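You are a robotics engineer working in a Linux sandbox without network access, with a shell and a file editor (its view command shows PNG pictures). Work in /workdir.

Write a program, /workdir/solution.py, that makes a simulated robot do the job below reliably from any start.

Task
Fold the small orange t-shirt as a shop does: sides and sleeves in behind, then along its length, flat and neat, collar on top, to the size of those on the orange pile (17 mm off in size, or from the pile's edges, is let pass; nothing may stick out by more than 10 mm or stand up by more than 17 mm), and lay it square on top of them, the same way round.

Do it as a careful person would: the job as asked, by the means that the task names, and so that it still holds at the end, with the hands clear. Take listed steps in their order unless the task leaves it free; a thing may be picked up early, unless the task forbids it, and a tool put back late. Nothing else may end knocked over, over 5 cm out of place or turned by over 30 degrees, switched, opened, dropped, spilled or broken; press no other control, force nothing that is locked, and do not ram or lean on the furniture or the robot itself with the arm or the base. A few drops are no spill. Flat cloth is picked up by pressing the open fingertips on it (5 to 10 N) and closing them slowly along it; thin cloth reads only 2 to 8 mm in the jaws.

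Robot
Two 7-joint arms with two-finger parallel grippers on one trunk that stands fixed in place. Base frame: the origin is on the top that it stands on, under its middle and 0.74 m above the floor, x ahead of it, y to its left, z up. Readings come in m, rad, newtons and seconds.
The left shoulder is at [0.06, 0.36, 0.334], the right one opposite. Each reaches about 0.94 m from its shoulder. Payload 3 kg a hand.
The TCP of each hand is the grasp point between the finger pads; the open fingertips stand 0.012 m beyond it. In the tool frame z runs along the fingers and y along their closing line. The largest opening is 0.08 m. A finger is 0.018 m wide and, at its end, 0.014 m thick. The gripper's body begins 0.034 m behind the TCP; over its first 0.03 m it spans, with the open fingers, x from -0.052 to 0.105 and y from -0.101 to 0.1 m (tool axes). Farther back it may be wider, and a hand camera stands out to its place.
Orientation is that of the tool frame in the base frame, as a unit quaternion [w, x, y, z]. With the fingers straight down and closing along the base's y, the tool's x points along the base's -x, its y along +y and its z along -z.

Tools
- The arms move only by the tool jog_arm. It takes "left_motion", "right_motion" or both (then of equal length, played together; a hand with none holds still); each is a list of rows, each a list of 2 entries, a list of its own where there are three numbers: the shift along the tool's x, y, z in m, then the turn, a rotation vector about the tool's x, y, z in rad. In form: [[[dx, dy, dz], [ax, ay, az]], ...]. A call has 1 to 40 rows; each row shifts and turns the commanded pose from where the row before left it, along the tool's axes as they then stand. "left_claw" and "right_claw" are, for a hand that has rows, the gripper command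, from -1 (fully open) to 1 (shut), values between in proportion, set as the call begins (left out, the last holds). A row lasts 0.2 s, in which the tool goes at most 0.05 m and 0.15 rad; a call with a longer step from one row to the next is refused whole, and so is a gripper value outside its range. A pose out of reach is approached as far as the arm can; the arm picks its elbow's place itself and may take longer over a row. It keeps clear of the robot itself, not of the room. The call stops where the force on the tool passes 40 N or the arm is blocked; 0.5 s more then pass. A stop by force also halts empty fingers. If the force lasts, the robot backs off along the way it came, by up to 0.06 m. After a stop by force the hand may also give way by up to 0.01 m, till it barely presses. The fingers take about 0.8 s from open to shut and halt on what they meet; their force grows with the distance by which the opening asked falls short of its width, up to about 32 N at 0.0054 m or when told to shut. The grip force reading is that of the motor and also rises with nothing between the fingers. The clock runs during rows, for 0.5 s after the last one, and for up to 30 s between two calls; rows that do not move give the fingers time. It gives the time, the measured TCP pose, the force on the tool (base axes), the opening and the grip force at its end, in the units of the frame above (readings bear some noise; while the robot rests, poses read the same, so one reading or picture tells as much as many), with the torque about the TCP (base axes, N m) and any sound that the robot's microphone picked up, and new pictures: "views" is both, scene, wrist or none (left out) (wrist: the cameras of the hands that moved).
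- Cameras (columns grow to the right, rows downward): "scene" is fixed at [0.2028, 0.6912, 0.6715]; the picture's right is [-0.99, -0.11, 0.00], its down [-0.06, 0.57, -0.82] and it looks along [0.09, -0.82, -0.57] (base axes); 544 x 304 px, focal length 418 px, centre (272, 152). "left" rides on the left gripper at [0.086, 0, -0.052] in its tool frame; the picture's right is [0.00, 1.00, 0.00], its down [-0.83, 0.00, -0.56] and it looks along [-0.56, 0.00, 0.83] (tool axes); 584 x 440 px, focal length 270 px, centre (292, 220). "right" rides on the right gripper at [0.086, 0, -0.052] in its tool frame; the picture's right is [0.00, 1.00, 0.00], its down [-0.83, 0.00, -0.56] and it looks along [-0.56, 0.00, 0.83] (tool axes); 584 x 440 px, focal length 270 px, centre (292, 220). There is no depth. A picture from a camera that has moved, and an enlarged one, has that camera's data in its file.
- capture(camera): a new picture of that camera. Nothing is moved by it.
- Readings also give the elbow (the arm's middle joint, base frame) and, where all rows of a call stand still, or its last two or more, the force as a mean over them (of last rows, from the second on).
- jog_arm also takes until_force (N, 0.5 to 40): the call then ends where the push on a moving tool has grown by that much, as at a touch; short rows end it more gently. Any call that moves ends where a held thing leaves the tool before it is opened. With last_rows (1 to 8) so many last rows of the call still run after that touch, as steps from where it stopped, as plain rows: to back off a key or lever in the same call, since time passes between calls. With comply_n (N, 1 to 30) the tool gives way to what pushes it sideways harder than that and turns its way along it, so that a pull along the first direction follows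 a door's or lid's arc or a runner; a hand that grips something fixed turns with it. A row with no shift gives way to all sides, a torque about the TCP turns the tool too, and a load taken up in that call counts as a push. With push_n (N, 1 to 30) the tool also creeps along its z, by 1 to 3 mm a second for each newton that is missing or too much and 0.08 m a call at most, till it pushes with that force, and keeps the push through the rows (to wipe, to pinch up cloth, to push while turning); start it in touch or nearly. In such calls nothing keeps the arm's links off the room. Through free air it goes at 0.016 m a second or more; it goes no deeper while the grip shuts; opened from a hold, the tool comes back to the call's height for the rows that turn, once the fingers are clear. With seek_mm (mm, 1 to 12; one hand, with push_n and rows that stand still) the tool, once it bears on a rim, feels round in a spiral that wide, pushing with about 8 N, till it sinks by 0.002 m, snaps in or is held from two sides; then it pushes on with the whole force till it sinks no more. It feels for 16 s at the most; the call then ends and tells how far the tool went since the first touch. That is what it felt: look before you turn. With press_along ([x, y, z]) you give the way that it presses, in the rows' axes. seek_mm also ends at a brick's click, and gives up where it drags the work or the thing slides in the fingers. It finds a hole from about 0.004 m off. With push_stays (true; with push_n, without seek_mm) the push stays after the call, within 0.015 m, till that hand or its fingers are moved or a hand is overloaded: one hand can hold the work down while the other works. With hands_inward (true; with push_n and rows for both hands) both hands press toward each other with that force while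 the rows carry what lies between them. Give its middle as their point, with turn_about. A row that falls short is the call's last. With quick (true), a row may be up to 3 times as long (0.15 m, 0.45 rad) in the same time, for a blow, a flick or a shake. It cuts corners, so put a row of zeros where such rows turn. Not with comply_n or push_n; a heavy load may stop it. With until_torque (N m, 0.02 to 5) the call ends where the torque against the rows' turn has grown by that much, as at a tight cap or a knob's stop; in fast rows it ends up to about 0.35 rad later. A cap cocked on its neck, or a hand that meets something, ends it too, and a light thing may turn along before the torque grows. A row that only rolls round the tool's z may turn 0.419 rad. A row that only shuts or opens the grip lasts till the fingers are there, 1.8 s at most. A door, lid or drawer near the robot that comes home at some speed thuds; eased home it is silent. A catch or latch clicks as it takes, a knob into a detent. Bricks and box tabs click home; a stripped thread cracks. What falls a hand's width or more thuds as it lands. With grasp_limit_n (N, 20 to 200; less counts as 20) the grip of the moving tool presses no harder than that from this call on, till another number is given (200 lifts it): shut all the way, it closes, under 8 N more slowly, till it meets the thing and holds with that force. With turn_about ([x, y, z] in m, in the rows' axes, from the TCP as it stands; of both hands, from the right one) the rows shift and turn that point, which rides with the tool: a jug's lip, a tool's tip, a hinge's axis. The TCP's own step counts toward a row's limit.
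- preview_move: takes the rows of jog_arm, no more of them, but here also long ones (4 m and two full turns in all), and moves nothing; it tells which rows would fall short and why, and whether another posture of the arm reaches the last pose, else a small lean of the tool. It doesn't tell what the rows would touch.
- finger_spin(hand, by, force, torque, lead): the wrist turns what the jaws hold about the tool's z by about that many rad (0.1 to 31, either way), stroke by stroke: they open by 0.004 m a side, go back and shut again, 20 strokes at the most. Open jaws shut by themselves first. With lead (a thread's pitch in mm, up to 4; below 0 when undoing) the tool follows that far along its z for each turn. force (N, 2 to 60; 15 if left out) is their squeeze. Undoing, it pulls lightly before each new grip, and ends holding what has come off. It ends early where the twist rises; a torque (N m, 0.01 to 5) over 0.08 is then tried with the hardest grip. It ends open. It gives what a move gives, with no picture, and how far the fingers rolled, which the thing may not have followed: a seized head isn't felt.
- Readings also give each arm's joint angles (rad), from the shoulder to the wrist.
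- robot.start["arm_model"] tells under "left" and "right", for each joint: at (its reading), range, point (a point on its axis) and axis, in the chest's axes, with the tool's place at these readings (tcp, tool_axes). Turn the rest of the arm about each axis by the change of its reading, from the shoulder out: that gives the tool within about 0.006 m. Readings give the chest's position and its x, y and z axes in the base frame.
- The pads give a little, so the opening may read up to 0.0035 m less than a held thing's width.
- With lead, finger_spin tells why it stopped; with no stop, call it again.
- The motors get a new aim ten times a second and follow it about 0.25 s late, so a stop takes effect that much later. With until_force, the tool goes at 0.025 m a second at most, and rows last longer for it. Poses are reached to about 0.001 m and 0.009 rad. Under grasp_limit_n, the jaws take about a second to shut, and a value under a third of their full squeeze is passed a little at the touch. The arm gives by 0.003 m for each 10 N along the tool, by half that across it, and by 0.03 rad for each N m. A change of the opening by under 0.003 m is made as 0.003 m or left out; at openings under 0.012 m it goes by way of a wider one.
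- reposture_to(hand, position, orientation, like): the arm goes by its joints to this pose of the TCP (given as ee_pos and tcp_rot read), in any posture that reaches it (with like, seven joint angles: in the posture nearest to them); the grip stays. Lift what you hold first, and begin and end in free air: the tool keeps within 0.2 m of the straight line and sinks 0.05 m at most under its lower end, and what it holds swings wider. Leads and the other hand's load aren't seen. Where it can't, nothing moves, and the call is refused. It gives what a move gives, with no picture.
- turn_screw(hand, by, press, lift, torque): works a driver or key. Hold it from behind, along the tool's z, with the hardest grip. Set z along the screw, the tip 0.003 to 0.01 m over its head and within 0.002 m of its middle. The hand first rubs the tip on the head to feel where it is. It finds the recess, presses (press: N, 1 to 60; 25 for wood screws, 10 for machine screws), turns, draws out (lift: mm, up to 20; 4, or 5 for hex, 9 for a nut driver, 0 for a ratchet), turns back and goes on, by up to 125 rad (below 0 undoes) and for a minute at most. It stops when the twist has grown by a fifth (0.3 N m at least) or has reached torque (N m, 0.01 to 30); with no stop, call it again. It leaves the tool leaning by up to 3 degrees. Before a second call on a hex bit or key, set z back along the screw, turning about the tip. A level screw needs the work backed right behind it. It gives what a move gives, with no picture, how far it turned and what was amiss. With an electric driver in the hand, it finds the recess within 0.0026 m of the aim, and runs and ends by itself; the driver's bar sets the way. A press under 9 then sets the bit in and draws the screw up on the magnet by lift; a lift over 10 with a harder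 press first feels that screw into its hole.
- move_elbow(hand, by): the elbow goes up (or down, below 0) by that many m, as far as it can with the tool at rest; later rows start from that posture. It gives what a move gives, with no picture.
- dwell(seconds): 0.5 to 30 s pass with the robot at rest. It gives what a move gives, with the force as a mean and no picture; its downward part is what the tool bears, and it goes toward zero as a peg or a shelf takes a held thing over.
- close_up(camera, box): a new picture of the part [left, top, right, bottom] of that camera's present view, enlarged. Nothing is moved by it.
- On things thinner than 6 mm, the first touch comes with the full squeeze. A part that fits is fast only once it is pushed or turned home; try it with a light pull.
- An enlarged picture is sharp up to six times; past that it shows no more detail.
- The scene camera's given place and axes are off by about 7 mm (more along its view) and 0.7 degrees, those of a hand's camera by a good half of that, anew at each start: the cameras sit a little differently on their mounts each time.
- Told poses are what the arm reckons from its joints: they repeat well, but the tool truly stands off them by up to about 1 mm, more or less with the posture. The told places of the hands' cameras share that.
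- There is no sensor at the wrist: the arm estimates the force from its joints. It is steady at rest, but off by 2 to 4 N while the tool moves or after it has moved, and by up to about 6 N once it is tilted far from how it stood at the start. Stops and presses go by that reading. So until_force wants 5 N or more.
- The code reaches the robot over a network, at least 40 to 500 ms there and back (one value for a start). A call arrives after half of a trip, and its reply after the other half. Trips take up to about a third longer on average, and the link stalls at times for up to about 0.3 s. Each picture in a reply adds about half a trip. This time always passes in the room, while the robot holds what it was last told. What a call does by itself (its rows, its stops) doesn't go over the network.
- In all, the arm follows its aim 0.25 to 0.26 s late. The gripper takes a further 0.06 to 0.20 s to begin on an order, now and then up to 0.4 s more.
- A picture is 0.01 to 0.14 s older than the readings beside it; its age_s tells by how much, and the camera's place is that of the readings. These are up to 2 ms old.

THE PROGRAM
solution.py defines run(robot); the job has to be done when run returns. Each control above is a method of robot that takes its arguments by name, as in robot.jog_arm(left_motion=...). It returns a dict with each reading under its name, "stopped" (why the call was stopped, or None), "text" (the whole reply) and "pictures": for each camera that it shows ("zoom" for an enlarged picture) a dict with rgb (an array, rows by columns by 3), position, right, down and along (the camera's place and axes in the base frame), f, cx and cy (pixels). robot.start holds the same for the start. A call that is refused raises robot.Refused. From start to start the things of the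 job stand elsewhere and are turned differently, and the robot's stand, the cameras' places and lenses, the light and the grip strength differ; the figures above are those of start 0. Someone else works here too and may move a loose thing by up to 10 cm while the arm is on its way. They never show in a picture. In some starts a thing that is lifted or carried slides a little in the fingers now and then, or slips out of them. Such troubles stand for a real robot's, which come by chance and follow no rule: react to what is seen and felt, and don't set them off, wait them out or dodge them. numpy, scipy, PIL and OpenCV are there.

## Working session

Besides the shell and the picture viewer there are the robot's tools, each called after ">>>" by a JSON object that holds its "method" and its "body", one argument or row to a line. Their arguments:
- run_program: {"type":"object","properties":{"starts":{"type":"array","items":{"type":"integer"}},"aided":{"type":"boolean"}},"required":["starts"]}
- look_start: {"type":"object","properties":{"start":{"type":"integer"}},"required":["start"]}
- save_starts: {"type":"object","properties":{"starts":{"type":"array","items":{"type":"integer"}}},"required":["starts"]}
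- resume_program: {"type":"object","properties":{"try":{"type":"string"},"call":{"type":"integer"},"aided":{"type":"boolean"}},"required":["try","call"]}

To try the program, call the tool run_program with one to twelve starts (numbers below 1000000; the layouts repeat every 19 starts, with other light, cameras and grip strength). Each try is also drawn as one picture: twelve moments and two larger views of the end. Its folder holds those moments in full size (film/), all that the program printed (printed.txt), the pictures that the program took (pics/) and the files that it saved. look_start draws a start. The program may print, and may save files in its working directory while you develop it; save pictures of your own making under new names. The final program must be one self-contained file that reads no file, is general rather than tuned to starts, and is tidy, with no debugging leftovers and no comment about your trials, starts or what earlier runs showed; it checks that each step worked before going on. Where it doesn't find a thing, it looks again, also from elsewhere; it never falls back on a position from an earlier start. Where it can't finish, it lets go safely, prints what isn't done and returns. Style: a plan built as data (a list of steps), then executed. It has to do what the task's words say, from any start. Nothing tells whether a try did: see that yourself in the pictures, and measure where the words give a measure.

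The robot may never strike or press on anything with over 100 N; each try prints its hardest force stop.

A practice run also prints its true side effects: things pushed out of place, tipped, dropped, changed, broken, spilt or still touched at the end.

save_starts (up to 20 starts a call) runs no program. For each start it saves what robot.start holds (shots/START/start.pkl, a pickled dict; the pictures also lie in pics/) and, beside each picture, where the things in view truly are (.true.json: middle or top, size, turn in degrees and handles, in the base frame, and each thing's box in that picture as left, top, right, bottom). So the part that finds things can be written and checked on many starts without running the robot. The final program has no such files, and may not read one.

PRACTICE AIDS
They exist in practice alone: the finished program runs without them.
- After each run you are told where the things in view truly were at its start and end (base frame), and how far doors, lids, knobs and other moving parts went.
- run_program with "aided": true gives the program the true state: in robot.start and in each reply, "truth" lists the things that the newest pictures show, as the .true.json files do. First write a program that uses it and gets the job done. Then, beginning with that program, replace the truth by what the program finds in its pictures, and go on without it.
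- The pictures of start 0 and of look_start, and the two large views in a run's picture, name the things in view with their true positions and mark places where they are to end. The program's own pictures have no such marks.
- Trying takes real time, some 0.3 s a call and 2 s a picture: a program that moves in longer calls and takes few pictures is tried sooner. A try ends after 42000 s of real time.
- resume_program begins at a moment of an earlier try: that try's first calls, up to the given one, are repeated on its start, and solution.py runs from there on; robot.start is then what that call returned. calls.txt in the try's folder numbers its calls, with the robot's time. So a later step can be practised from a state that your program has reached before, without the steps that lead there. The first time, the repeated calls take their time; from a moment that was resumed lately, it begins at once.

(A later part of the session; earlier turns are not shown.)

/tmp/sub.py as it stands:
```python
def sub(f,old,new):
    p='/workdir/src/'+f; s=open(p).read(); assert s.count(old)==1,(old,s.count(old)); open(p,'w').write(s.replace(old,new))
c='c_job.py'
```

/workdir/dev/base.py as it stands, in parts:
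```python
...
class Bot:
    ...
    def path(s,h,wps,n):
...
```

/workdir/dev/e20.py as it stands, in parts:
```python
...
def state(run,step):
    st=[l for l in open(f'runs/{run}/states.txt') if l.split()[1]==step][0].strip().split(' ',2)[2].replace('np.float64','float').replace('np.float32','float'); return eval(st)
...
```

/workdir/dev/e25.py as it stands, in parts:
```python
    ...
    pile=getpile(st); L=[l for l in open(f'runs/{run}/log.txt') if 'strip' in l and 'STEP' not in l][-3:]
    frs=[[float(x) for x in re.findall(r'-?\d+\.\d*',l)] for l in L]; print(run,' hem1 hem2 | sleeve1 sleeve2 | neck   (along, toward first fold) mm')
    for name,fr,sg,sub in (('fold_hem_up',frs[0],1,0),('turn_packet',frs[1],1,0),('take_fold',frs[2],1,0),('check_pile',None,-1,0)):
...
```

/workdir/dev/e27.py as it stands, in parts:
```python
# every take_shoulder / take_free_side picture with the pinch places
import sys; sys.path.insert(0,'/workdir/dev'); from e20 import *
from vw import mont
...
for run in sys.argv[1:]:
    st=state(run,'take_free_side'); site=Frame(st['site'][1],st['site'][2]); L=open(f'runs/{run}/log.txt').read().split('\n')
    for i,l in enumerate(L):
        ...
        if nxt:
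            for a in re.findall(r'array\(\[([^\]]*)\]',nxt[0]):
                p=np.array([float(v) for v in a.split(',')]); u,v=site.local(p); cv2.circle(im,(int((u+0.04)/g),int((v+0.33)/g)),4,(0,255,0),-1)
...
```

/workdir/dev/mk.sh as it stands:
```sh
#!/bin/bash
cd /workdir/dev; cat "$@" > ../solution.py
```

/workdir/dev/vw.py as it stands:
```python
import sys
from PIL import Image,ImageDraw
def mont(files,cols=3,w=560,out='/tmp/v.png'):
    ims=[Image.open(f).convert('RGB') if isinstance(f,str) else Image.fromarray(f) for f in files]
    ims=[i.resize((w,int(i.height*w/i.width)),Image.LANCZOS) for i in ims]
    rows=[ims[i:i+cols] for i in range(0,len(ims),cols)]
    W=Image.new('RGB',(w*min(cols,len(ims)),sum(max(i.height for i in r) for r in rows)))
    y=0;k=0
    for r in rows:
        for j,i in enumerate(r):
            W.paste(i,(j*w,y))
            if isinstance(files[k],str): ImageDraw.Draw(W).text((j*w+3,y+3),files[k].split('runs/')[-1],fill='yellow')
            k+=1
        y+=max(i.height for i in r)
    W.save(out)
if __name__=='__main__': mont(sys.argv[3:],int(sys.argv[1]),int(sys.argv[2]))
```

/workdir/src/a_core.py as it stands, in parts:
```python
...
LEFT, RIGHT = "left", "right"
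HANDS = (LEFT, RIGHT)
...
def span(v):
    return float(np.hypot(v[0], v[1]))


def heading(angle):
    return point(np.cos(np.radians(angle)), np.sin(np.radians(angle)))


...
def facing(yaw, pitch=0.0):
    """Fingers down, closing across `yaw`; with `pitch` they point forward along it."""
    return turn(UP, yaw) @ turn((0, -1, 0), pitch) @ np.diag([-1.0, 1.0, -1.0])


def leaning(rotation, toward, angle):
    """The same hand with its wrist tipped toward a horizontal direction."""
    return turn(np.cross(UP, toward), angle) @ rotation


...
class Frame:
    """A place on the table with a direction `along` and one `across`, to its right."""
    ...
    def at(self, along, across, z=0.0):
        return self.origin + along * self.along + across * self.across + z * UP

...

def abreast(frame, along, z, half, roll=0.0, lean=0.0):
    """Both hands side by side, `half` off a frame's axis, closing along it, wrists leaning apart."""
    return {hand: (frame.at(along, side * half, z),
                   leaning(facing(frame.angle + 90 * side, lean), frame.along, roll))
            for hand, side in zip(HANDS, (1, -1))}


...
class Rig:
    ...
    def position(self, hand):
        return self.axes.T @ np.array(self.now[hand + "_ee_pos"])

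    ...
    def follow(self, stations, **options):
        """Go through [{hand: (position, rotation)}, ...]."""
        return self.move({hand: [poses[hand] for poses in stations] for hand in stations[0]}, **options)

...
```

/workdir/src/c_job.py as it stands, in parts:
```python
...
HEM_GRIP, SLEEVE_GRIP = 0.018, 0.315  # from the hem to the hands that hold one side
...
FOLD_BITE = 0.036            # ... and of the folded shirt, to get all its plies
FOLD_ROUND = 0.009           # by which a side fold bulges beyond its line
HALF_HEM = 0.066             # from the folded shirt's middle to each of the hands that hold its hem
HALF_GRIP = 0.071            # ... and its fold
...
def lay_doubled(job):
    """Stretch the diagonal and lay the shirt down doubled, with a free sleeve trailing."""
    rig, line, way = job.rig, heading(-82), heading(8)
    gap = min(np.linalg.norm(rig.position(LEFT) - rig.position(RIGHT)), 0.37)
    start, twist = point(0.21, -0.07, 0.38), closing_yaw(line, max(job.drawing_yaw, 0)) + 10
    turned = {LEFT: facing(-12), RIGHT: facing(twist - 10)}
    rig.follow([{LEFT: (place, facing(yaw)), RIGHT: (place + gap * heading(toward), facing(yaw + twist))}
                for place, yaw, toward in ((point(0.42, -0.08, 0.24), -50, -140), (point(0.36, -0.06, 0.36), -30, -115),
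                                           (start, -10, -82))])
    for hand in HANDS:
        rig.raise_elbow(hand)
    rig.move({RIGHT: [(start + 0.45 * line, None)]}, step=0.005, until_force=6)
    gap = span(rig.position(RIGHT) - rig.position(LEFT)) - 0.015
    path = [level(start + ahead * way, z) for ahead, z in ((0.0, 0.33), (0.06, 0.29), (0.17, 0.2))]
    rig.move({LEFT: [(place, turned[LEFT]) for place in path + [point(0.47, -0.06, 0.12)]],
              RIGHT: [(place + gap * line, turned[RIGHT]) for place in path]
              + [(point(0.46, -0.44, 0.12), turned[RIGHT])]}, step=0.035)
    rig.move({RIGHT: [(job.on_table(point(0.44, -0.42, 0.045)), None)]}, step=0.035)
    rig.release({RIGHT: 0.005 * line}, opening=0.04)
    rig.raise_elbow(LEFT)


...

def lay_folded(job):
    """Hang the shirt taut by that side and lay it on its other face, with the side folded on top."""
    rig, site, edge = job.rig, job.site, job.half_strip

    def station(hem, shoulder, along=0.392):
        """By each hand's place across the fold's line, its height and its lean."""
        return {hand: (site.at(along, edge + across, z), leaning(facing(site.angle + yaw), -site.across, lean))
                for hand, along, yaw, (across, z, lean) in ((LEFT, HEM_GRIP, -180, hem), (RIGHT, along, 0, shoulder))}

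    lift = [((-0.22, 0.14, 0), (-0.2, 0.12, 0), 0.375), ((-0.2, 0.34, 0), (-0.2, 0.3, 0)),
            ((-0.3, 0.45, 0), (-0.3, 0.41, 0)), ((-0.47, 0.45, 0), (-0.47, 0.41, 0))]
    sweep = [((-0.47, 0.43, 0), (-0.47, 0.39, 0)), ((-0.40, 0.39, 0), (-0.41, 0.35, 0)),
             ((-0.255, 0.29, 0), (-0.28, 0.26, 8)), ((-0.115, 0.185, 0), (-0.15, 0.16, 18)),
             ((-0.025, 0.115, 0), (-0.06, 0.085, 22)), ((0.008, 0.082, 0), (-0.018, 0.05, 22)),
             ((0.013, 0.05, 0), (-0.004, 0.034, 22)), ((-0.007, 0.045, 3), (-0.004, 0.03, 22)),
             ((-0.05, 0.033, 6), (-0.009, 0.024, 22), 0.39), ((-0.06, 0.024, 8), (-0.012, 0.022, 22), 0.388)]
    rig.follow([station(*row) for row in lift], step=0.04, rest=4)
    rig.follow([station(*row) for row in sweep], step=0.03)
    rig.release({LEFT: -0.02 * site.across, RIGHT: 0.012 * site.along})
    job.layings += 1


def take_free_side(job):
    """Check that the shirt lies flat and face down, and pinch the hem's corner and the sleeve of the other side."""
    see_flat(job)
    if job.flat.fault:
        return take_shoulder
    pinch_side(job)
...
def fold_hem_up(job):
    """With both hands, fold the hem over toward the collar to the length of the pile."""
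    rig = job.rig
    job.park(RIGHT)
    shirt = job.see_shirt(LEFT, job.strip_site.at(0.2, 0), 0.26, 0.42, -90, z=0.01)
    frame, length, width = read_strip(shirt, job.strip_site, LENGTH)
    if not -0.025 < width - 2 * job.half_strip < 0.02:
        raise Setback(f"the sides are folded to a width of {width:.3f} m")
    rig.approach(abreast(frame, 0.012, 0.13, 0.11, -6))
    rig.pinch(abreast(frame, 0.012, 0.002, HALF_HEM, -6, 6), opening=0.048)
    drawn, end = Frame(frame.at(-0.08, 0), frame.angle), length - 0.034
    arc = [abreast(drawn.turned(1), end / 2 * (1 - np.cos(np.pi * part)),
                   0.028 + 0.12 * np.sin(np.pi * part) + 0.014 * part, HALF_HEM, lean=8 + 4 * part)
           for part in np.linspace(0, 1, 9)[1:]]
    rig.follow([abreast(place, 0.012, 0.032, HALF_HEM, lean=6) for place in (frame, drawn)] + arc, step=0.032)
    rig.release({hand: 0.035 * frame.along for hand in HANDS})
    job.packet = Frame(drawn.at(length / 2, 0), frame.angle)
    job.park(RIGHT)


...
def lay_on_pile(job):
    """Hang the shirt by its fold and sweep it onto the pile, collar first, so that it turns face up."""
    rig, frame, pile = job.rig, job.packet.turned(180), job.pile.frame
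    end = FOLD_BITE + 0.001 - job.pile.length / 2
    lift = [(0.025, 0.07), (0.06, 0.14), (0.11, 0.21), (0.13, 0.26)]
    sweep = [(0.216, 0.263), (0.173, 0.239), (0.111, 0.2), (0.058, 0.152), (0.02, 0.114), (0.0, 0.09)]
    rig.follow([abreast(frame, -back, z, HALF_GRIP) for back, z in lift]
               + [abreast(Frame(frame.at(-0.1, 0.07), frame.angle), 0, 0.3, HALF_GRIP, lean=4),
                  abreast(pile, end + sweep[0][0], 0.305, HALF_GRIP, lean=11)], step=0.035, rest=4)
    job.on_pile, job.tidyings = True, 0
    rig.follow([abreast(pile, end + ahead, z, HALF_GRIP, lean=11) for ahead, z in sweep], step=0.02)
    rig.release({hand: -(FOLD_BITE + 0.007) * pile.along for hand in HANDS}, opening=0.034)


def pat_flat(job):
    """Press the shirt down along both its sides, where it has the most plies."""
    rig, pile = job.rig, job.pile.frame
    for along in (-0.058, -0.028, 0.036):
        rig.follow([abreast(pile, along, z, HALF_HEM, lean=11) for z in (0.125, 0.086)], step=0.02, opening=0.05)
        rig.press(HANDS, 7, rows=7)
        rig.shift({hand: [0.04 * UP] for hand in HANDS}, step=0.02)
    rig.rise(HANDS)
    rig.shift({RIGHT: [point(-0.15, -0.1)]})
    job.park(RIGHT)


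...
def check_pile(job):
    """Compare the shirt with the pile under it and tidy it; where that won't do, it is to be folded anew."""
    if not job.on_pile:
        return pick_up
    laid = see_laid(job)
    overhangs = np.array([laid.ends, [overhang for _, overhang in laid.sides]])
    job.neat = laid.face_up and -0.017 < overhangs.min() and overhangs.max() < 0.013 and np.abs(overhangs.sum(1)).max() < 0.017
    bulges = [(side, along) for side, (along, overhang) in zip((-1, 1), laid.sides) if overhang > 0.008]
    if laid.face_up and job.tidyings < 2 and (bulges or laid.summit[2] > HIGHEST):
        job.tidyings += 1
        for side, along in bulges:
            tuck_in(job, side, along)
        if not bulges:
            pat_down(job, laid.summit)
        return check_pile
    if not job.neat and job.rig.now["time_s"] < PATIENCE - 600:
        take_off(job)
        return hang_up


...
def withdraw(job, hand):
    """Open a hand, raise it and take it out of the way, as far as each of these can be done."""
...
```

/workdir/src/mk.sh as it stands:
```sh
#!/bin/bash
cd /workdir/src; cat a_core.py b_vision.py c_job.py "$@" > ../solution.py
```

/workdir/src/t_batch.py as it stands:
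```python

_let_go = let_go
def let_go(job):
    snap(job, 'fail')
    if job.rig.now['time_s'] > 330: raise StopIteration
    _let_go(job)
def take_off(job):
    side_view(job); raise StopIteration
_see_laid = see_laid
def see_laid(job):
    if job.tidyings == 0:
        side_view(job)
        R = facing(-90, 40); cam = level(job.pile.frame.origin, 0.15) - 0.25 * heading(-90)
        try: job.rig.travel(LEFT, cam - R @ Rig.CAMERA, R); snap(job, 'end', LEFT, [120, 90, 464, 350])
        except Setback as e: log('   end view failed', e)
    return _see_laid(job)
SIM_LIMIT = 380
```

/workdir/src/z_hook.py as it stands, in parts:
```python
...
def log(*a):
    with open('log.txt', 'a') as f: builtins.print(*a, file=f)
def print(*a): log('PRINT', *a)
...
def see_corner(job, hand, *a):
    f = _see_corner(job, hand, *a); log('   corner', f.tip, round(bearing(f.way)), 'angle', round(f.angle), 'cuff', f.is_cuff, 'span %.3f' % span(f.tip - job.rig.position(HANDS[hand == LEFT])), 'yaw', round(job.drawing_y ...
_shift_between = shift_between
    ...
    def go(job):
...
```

View /tmp/v.png

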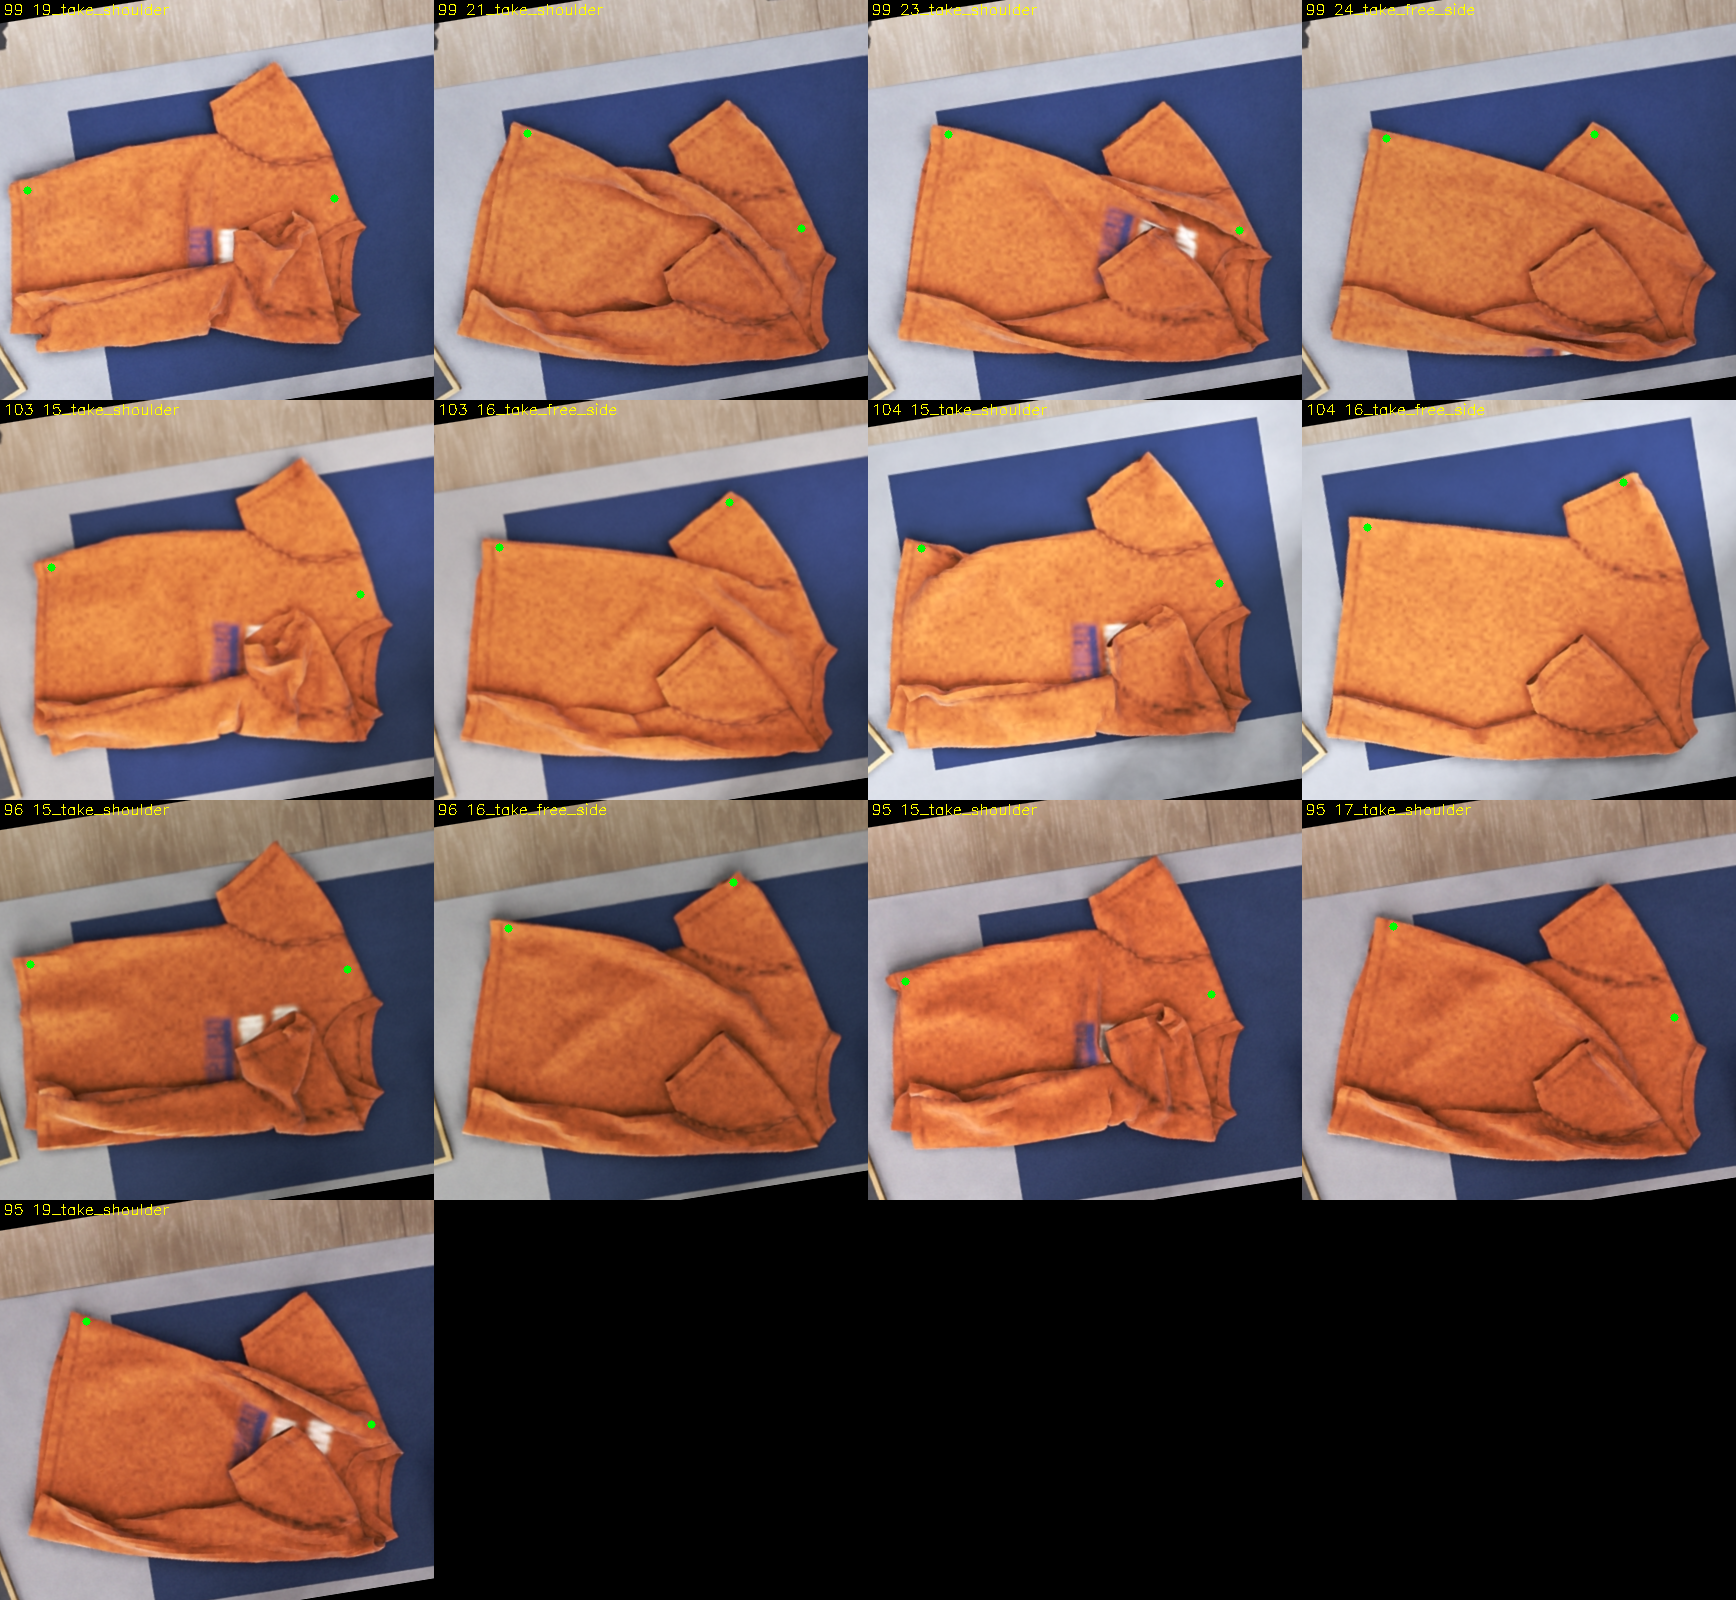

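```bash
cd /workdir && cat > dev/e28.py <<'EOF'
import sys,re,glob; sys.path.insert(0,'/workdir/dev'); from e20 import *
rows=[]
for d in sorted(glob.glob('runs/05[0179]_start*')+glob.glob('runs/06*_start*')+glob.glob('runs/058_start*')+glob.glob('runs/04[89]_start*')):
    run=d[5:]; k=int(run.split('start')[1]); L=open(d+'/log.txt').read().split('\n')
    try: st=state(run,'lay_folded')
    except IndexError: continue
    for i,l in enumerate(L):
        if l.startswith('STEP lay_folded'):
            w=re.findall(r"'[lr]', ([\d.]+)",l)
            f=[x for x in L[i:i+8] if x.startswith('   flat')]
            p=[x for x in L[max(i-8,0):i] if 'pinch' in x]
            if not f: continue
            v=[float(x) for x in re.findall(r'-?\d+\.\d*',f[0])]
            pp=[np.array([float(v) for v in a.split(',')]) for a in re.findall(r'array\(\[([^\]]*)\]',p[-1])] if p else None
            rows.append((round(st['site'][1][1],3),k%19,run,'site x %.3f'%st['site'][1][0],'w',w,'slope %.2f off %.3f sleeve %.3f'%(v[10],v[9],v[7]),'span %.3f'%span(pp[0]-pp[1]) if pp else '','up' if 'face up' in f[0] else ''))
for r in sorted(rows): print(*r)
EOF
python3 dev/e28.py
```

```text
Traceback (most recent call last):
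  File "/workdir/dev/e28.py", line 15, in <module>
    rows.append((round(st['site'][1][1],3),k%19,run,'site x %.3f'%st['site'][1][0],'w',w,'slope %.2f off %.3f sleeve %.3f'%(v[10],v[9],v[7]),'span %.3f'%span(pp[0]-pp[1]) if pp else '','up' if 'face up' in f[0] else ''))
                                                                                                                            ~^^^^
IndexError: list index out of range
```

```bash
cd /workdir && sed -i "s/            pp=\[np/            if len(v)<12: continue\n            pp=[np/" dev/e28.py && python3 dev/e28.py
```

```text
-0.17 2 051_start78 site x 0.525 w ['0.003', '0.0042'] slope 0.02 off -0.151 sleeve -0.220 span 0.372 
-0.17 2 057_start97 site x 0.525 w ['0.0025', '0.004'] slope 0.01 off -0.174 sleeve -0.243 span 0.374 
-0.17 3 050_start60 site x 0.525 w ['0.0022', '0.0047'] slope 0.35 off -0.146 sleeve -0.034 span 0.330 up
-0.17 3 050_start60 site x 0.525 w ['0.0023', '0.005'] slope 0.12 off -0.165 sleeve -0.193 span 0.347 
-0.17 3 051_start79 site x 0.525 w ['0.0025', '0.0043'] slope 0.09 off -0.186 sleeve -0.232 span 0.375 
-0.17 3 057_start98 site x 0.525 w ['0.0037', '0.0041'] slope -0.02 off -0.153 sleeve -0.244 span 0.366 
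-0.17 4 051_start80 site x 0.525 w ['0.0022', '0.0045'] slope 0.06 off -0.182 sleeve -0.241 span 0.378 
-0.17 4 057_start99 site x 0.525 w ['0.0024', '0.0034'] slope 0.21 off -0.184 sleeve -0.218 span 0.348 up
-0.17 4 057_start99 site x 0.525 w ['0.0024', '0.0037'] slope 0.32 off -0.194 sleeve -0.227 span 0.368 
-0.17 4 057_start99 site x 0.525 w ['0.0031', '0.0037'] slope 0.20 off -0.181 sleeve -0.186 span 0.368 
-0.17 5 050_start62 site x 0.525 w ['0.0022', '0.0042'] slope 0.07 off -0.164 sleeve -0.215 span 0.375 
-0.17 5 057_start100 site x 0.525 w ['0.0023', '0.0036'] slope 0.10 off -0.187 sleeve -0.245 span 0.385 
-0.17 6 057_start101 site x 0.525 w ['0.0038', '0.0035'] slope -0.09 off -0.149 sleeve -0.251 span 0.378 
-0.17 8 051_start84 site x 0.525 w ['0.0023', '0.0039'] slope 0.12 off -0.174 sleeve -0.239 span 0.372 
-0.17 8 057_start103 site x 0.525 w ['0.0029', '0.0034'] slope 0.05 off -0.160 sleeve -0.220 span 0.372 
-0.17 9 051_start85 site x 0.525 w ['0.0021', '0.0042'] slope 0.07 off -0.187 sleeve -0.240 span 0.381 
-0.17 9 057_start104 site x 0.525 w ['0.0022', '0.0037'] slope 0.02 off -0.183 sleeve -0.254 span 0.360 
-0.17 10 051_start86 site x 0.525 w ['0.0029', '0.0042'] slope 0.04 off -0.177 sleeve -0.243 span 0.379 
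-0.17 10 057_start105 site x 0.525 w ['0.0021', '0.0035'] slope 0.09 off -0.197 sleeve -0.254 span 0.385 up
-0.17 10 057_start105 site x 0.525 w ['0.0024', '0.0038'] slope 0.06 off -0.182 sleeve -0.243 span 0.389 
-0.17 10 057_start105 site x 0.525 w ['0.0038', '0.0032'] slope -0.21 off -0.112 sleeve -0.251 span 0.378 
-0.17 11 051_start87 site x 0.525 w ['0.0041', '0.0033'] slope 0.06 off -0.146 sleeve -0.202 span 0.361 
-0.17 11 057_start106 site x 0.525 w ['0.002', '0.0037'] slope 0.06 off -0.188 sleeve -0.246 span 0.382 
-0.17 13 050_start70 site x 0.525 w ['0.0022', '0.0041'] slope -0.00 off -0.167 sleeve -0.241 span 0.389 
-0.17 16 051_start92 site x 0.525 w ['0.0028', '0.004'] slope -0.04 off -0.170 sleeve -0.255 span 0.384 
-0.17 17 050_start74 site x 0.525 w ['0.003', '0.0039'] slope -0.03 off -0.155 sleeve -0.241 span 0.387 
-0.17 18 050_start75 site x 0.489 w ['0.0027', '0.0035'] slope 0.04 off -0.167 sleeve -0.234 span 0.382 
-0.17 18 051_start94 site x 0.483 w ['0.0024', '0.0038'] slope -0.04 off -0.155 sleeve -0.234 span 0.368 
-0.136 0 050_start57 site x 0.525 w ['0.0023', '0.0039'] slope -0.01 off -0.165 sleeve -0.253 span 0.369 
-0.136 0 057_start95 site x 0.525 w ['0.0022', '0.0039'] slope 0.24 off -0.197 sleeve -0.235 span 0.354 up
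-0.136 0 057_start95 site x 0.525 w ['0.0023', '0.004'] slope 0.22 off -0.183 sleeve -0.204 span 0.363 
-0.136 0 057_start95 site x 0.525 w ['0.0024', '0.0039'] slope 0.22 off -0.191 sleeve -0.244 span 0.368 
-0.136 7 050_start64 site x 0.525 w ['0.0022', '0.0037'] slope 0.07 off -0.171 sleeve -0.236 span 0.373 
-0.134 1 057_start96 site x 0.525 w ['0.0024', '0.0041'] slope 0.08 off -0.184 sleeve -0.249 span 0.381 
-0.134 12 050_start69 site x 0.525 w ['0.0027', '0.0034'] slope -0.04 off -0.146 sleeve -0.230 span 0.380 
-0.132 14 050_start71 site x 0.525 w ['0.0024', '0.0034'] slope 0.15 off -0.160 sleeve -0.228 span 0.377 up
-0.132 14 050_start71 site x 0.525 w ['0.0024', '0.0037'] slope 0.02 off -0.162 sleeve -0.237 span 0.378 
-0.132 14 050_start71 site x 0.525 w ['0.0024', '0.0037'] slope 0.10 off -0.164 sleeve -0.215 span 0.381 
-0.13 14 051_start90 site x 0.525 w ['0.0022', '0.0033'] slope 0.18 off -0.192 sleeve -0.241 span 0.369 
-0.128 7 057_start102 site x 0.525 w ['0.0024', '0.0038'] slope 0.04 off -0.179 sleeve -0.248 span 0.371 
-0.126 1 050_start58 site x 0.525 w ['0.0027', '0.0038'] slope -0.00 off -0.157 sleeve -0.227 span 0.378 up
-0.126 1 050_start58 site x 0.525 w ['0.0027', '0.0042'] slope 0.02 off -0.157 sleeve -0.214 span 0.386 
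-0.126 1 050_start58 site x 0.525 w ['0.0038', '0.0034'] slope -0.12 off -0.093 sleeve -0.207 span 0.342 
-0.126 15 051_start91 site x 0.525 w ['0.0022', '0.0033'] slope 0.12 off -0.183 sleeve -0.230 span 0.367 
```

```bash
cd /workdir && sed -n 65,120p runs/057_start102/log.txt | cut -c1-200; cat dev/v2.py | head -30; grep -n "take_shoulder" runs/057_start99/states.txt | cut -c1-30
```

```text
STEP pick_up call 132 t=247 real 1612
   pic 19_pick_up open 0.43 top 0.052 corners [[ 0.494 -0.104  0.006] [ 0.511 -0.17   0.009] [ 0.21  -0.179  0.025] [ 0.278 -0.289  0.016] [ 0.141 -0.274  0.002]]
   pic 20_pick_up open 0.43 top 0.052 corners [[ 0.494 -0.104  0.006] [ 0.511 -0.17   0.009] [ 0.21  -0.179  0.025] [ 0.278 -0.289  0.016] [ 0.141 -0.274  0.002]]
   pinch {'r': (array([ 0.156, -0.321,  0.   ]), -56, 'z0.0165')}
   touch 141 ('r', array([ 0.158, -0.321,  0.016]), 0.0, [-1.4, 0.4, 8.1]) gap 0.612
PRINT Could not pick it up by a sleeve: the fingers did not get hold of the cloth.
STEP pick_up call 145 t=264 real 1695
   pic 21_pick_up open 0.43 top 0.051 corners [[ 0.482 -0.115  0.006] [ 0.498 -0.182  0.009] [ 0.196 -0.189  0.025] [ 0.265 -0.298  0.016] [ 0.13  -0.284  0.002]]
   pic 22_pick_up open 0.43 top 0.051 corners [[ 0.482 -0.115  0.006] [ 0.498 -0.182  0.009] [ 0.196 -0.189  0.025] [ 0.265 -0.298  0.016] [ 0.13  -0.284  0.002]]
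   pinch {'r': (array([ 0.148, -0.328,  0.   ]), -56, 'z0.0163')}
   touch 154 ('r', array([ 0.149, -0.327,  0.016]), 0.0, [-2.1, -0.8, 5.7]) gap 0.623
PRINT Could not pick it up by a sleeve: the fingers did not get hold of the cloth.
STEP pick_up call 158 t=281 real 1773
   pic 23_pick_up open 0.43 top 0.051 corners [[ 0.472 -0.122  0.006] [ 0.489 -0.189  0.009] [ 0.185 -0.197  0.025] [ 0.256 -0.305  0.016] [ 0.12  -0.292  0.002]]
   pic 24_pick_up open 0.43 top 0.051 corners [[ 0.472 -0.122  0.006] [ 0.489 -0.189  0.009] [ 0.185 -0.197  0.025] [ 0.256 -0.305  0.016] [ 0.12  -0.292  0.002]]
   pinch {'r': (array([ 0.137, -0.328,  0.   ]), -56, 'z0.0170')}
   touch 167 ('r', array([ 0.137, -0.329,  0.015]), 0.0, [0.2, -0.1, 5.7]) gap 0.633
PRINT Could not pick it up by a sleeve: the fingers did not get hold of the cloth.
   snap fail open 0.43 top 0.051 corners [[ 0.47  -0.122  0.007] [ 0.488 -0.19   0.01 ] [ 0.182 -0.199  0.025] [ 0.254 -0.308  0.016] [ 0.118 -0.293  0.002]]
STEP bring_into_reach call 181 t=307 real 1853
   pic 26_bring_into_reach open 0.43 top 0.051 corners [[ 0.47  -0.122  0.007] [ 0.488 -0.19   0.01 ] [ 0.182 -0.199  0.025] [ 0.254 -0.308  0.016] [ 0.118 -0.293  0.002]]
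STEP pick_up call 183 t=309 real 1856
   pic 27_pick_up open 0.43 top 0.051 corners [[ 0.47  -0.122  0.007] [ 0.488 -0.19   0.01 ] [ 0.182 -0.199  0.025] [ 0.254 -0.308  0.016] [ 0.118 -0.293  0.002]]
   pic 28_pick_up open 0.43 top 0.051 corners [[ 0.47  -0.122  0.007] [ 0.488 -0.19   0.01 ] [ 0.182 -0.199  0.025] [ 0.254 -0.308  0.016] [ 0.118 -0.293  0.002]]
   pinch {'r': (array([ 0.135, -0.328,  0.   ]), -56, 'z0.0165')}
   touch 192 ('r', array([ 0.135, -0.33 ,  0.016]), 0.0022, [-0.9, 0.8, 7.1]) gap 0.634
STEP hang_up call 194 t=322 real 1931 ('r', 0.0019)
STEP measure_pile call 195 t=324 real 1944 ('r', 0.0019)
   pic 29_measure_pile open 0.10 top 0.622 corners [[ 0.158 -0.257  0.161] [ 0.174 -0.29   0.187] [ 0.158 -0.337  0.415] [ 0.183 -0.233  0.358] [ 0.129 -0.264  0.603]]
STEP make_room call 197 t=326 real 1959 ('r', 0.0019)
STEP see_hanging call 198 t=329 real 1973 ('r', 0.0019)
   pic 30_see_hanging open 0.10 top 0.622 corners [[ 0.158 -0.257  0.161] [ 0.175 -0.291  0.187] [ 0.158 -0.337  0.415] [ 0.184 -0.232  0.358] [ 0.129 -0.264  0.603]]
   pic 31_see_hanging open 0.10 top 0.622 corners [[ 0.158 -0.257  0.161] [ 0.175 -0.291  0.187] [ 0.158 -0.337  0.415] [ 0.184 -0.232  0.358] [ 0.129 -0.264  0.603]]
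   lowest [-0.012  0.02  -0.476] 121
STEP draw_out call 203 t=340 real 2038 ('r', 0.0019)
STEP take_hem_corner call 206 t=355 real 2168 ('r', 0.0019)
   pic 32_take_hem_corner open 0.26 top 0.172 corners [[ 0.383 -0.187  0.003] [ 0.32  -0.246  0.011] [ 0.104 -0.296  0.008] [ 0.275 -0.288  0.04 ] [ 0.132 -0.284  0.153]]
   corner [ 0.386 -0.153  0.   ] 36 angle 100 cuff False span 0.310 yaw 195
   pinch {'l': (array([ 0.381, -0.157,  0.   ]), -54, 'z0.0167')}
   touch 212 ('l', array([ 0.381, -0.158,  0.016]), 0.0024, [-2.4, -1.1, 11.7]) gap 0.304
STEP lay_doubled call 212 t=362 real 2243 ('l', 0.0024) ('r', 0.0019)
   elbow 214 [ 0.87 -0.87  0.17  2.68  0.13  1.32  1.56]
   note 214 move_elbow ['left hand out of reach, approached as far as the arm can: row 1']
   touch 215 ('r', array([ 0.273, -0.516,  0.38 ]), 0.0019, [-1.4, 0.3, -1.1]) gap 0.449
   note 217 jog_arm ['right hand out of reach, approached as far as the arm can: row 5 (row 5: joint 1, 2 at its end (1 is at the shoulder); short by 0.021 m and 0.0 rad)']
STEP take_other_sleeve call 221 t=383 real 2491 ('l', 0.0024)
   pic 33_take_other_sleeve open 0.32 top 0.114 corners [[ 0.493 -0.073  0.106] [ 0.317 -0.173  0.005] [ 0.418 -0.325 -0.116] [ 0.489 -0.207  0.001] [ 0.463 -0.412 -0.075]]
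   corner [ 0.323 -0.154  0.   ] 164 angle 158 cuff False span 0.174 yaw 195
PRINT Could not take the other sleeve: the left hand does not hold the hem's corner.
   snap fail open 0.32 top 0.114 corners [[ 0.493 -0.073  0.106] [ 0.317 -0.173  0.005] [ 0.418 -0.325 -0.116] [ 0.489 -0.207  0.001] [ 0.463 -0.412 -0.075]]
STOPPED
END real 2537
"v2.py cols px [o cx cy half z] files : raw pictures, or ortho views in the table frame (x up, y left)"
import sys,pickle,numpy as np,cv2; sys.path.insert(0,'/workdir/dev')
from vw import mont
def proj(p,P):
    d=np.asarray(P,float)-np.array(p['position']); z=np.maximum(d@np.array(p['along']),1e-3)
    return np.stack([p['cx']+p['f']*(d@np.array(p['right']))/z,p['cy']+p['f']*(d@np.array(p['down']))/z],-1)
COL=[(0,255,0),(0,255,0),(0,255,255),(0,255,255),(255,0,255)]
def shirt(d):
    t=d.get('truth') or []
    t=t['things'] if isinstance(t,dict) else t
    t=[x for x in t if x['name'].startswith('small')]
    return np.array(t[0]['own_corners']+[t[0]['neck']]) if t else np.zeros((0,3))
def label(o,f): cv2.putText(o,f.split('runs/')[-1][:-4].replace('start','s'),(3,o.shape[0]-6),0,0.5,(255,255,0),1); return o
def raw(f):
    d=pickle.load(open(f,'rb')); p=d['pic']; o=p['rgb'].copy()
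    for k,uv in enumerate(proj(p,shirt(d))): cv2.circle(o,tuple(int(x) for x in np.clip(uv,-99,999)),4,COL[k],1)
    return label(o,f)
def orth(f,cx,cy,half,z,px):
    d=pickle.load(open(f,'rb')); p=d['pic']; res=2*half/px; x1,y1=cx+half,cy+half
    X,Y=np.meshgrid(x1-res*np.arange(px),y1-res*np.arange(px),indexing='ij')
    uv=(proj(p,np.stack([X,Y,np.full_like(X,z)],-1)@d['axes'].T)-0.5).astype(np.float32)
    o=cv2.remap(p['rgb'],uv[...,0],uv[...,1],cv2.INTER_LINEAR); g=o.copy()
    st=0.05 if half<0.22 else 0.1
    for x in np.arange(-0.8,1,st):
        r=int(round((x1-x)/res)); cv2.line(g,(0,r),(2000,r),(0,255,0),1); r=int(round((y1-x)/res)); cv2.line(g,(r,0),(r,2000),(0,255,0),1)
    o=cv2.addWeighted(o,0.85,g,0.15,0)
    for x in np.arange(-0.8,1,0.1):
        cv2.putText(o,'%.1f'%x,(0,int((x1-x)/res)),0,0.35,(0,255,255)); cv2.putText(o,'%.1f'%x,(int((y1-x)/res),10),0,0.35,(0,255,255))
    for k,q in enumerate(shirt(d)@d['axes']): cv2.circle(o,(int((y1-q[1])/res),int((x1-q[0])/res)),4,COL[k],1)
    return label(o,f)
20:90 take_shoulder {'table_ed
23:108 take_shoulder {'table_e
26:125 take_shoulder {'table_e
```

```bash
cd /workdir/src && cat > /tmp/p2.py <<'EOF'
exec(open('/tmp/sub.py').read())
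a='a_core.py'; b='b_vision.py'
s=open('/workdir/src/c_job.py').read()
i=s.index("    rig, site, edge = job.rig, job.site, job.half_strip\n"); j=s.index("    rig.follow([station(*row) for row in lift]")
s=s[:i]+'''    rig, site, edge = job.rig, job.site, job.half_strip
    # The thinner the left hand's pinch, the less of the hem it has taken in, and the farther it has to go.
    slack = np.clip(22 * (0.0033 - rig.now[LEFT + "_grip_width"]), -0.012, 0.02)

    def station(slope, hem, shoulder, along=0.392):
        """By the hem's slope and each hand's place across the fold's line, its height and its lean."""
        hands = (LEFT, HEM_GRIP, -180, hem + slack * heading(slope)), (RIGHT, along, 0, shoulder)
        return {hand: (site.at(along, edge + across, z), leaning(facing(site.angle + yaw), -site.across, lean))
                for hand, along, yaw, (across, z, lean) in hands}

    lift = [(90, (-0.22, 0.14, 0), (-0.2, 0.12, 0), 0.375),
            (90, (-0.2, 0.34, 0), (-0.2, 0.3, 0)),
            (90, (-0.3, 0.45, 0), (-0.3, 0.41, 0)),
            (90, (-0.47, 0.45, 0), (-0.47, 0.41, 0))]
    sweep = [(90, (-0.47, 0.43, 0), (-0.47, 0.39, 0)),
             (90, (-0.40, 0.39, 0), (-0.41, 0.35, 0)),
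             (70, (-0.255, 0.29, 0), (-0.28, 0.26, 8)),
             (50, (-0.115, 0.185, 0), (-0.15, 0.16, 18)),
             (40, (-0.025, 0.115, 0), (-0.06, 0.085, 22)),
             (30, (0.008, 0.082, 0), (-0.018, 0.05, 22)),
             (25, (0.013, 0.05, 0), (-0.004, 0.034, 22)),
             (90, (-0.007, 0.045, 3), (-0.004, 0.03, 22)),
             (160, (-0.05, 0.033, 6), (-0.009, 0.024, 22), 0.39),
             (180, (-0.06, 0.024, 8), (-0.012, 0.022, 22), 0.388)]
'''+s[j:]
open('/workdir/src/c_job.py','w').write(s)
sub(c,"HALF_HEM = 0.066 ","HALF_HEM = 0.068 ")
sub(c,"HALF_HEM, -6, 6), opening","HALF_HEM, -6, 8), opening")
sub(c,"0.032, HALF_HEM, lean=6)","0.032, HALF_HEM, lean=8)")
sub(a,"def abreast(frame, along, z, half, roll=0.0, lean=0.0):","def abreast(frame, along, z, half, roll=0.0, lean=3.0):")
sub(c,"abreast(Frame(frame.at(-0.1, 0.07), frame.angle), 0, 0.3, HALF_GRIP, lean=4)","abreast(Frame(frame.at(-0.1, 0.07), frame.angle), 0, 0.3, HALF_GRIP, lean=6)")
sub(c,"end = FOLD_BITE + 0.001 -","end = FOLD_BITE + 0.009 -")
sub(c,"for along in (-0.058, -0.028, 0.036):","for along in (-0.054, -0.024, 0.04):")
sub(c,"overhangs.max() < 0.013","overhangs.max() < 0.014")
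sub(c,"""    for hand in HANDS:
        if hand not in rig.holding:
            withdraw(job, hand)
""","""    side_by_side = len(rig.holding) == 2 and span(rig.position(LEFT) - rig.position(RIGHT)) < 0.2
    for hand in HANDS:
        if hand not in rig.holding or side_by_side and hand == LEFT:
            withdraw(job, hand)
""")
EOF
python3 /tmp/p2.py && cd /workdir && src/mk.sh z_hook.py && (timeout 300 python3 dev/mock.py 0 2>&1 | tail -9); src/mk.sh z_hook.py t_batch.py; python3 -m py_compile solution.py
```

```text
0 t=1876
    ('lay_flat', 'rpole') (0.003, 720, [0.23, 0.04, 0.15], [1.62, 0.25, -0.19, 2.31, 1.05, 0.42, -0.12])
    ('fold_hem_up', 'arms') (0.01, 750, [0.54, -0.32, 0.03], [0.69, 1.05, 0.06, 1.21, 0.12, 0.89, -1.71])
    ('turn_packet', 'arms') (0.007, 120, [0.17, -0.25, 0.08], [0.91, 0.14, -0.01, 2.79, -0.03, 0.16, 0.15])
    ('take_fold', 'arms') (-0.014, 783, [0.19, -0.13, 0.03], [1.24, 0.4, -0.1, 2.54, -0.45, 0.22, 0.81])
    ('lay_on_pile', 'arms') (-0.008, 144, [0.19, -0.14, 0.05], [1.12, 0.32, 0.0, 2.59, -0.36, 0.22, 0.69])
    ('pat_flat', 'arms') (0.015, 150, [0.49, -0.16, 0.12], [0.77, 0.7, 0.24, 1.67, -0.26, 0.6, 0.18])
    ('lay_doubled', 'rlim') (0.017, 548, [0.46, -0.44, 0.12], [0.81, 0.7, -0.28, 1.64, 0.24, 0.84, -3.63])
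      1 PRINT Not done: the shirt does not lie square on the pile.
```

```bash
cd /workdir/src && cat > /tmp/p3.py <<'EOF'
exec(open('/tmp/sub.py').read())
a='a_core.py'
sub(a,"roll=0.0, lean=3.0):","roll=0.0, lean=0.0):")
sub(c,"0, 0.3, HALF_GRIP, lean=6)","0, 0.3, HALF_GRIP, lean=4)")
EOF
python3 /tmp/p3.py && cd /workdir && src/mk.sh z_hook.py t_batch.py; python3 -m py_compile solution.py
```

```text
(no output)
```

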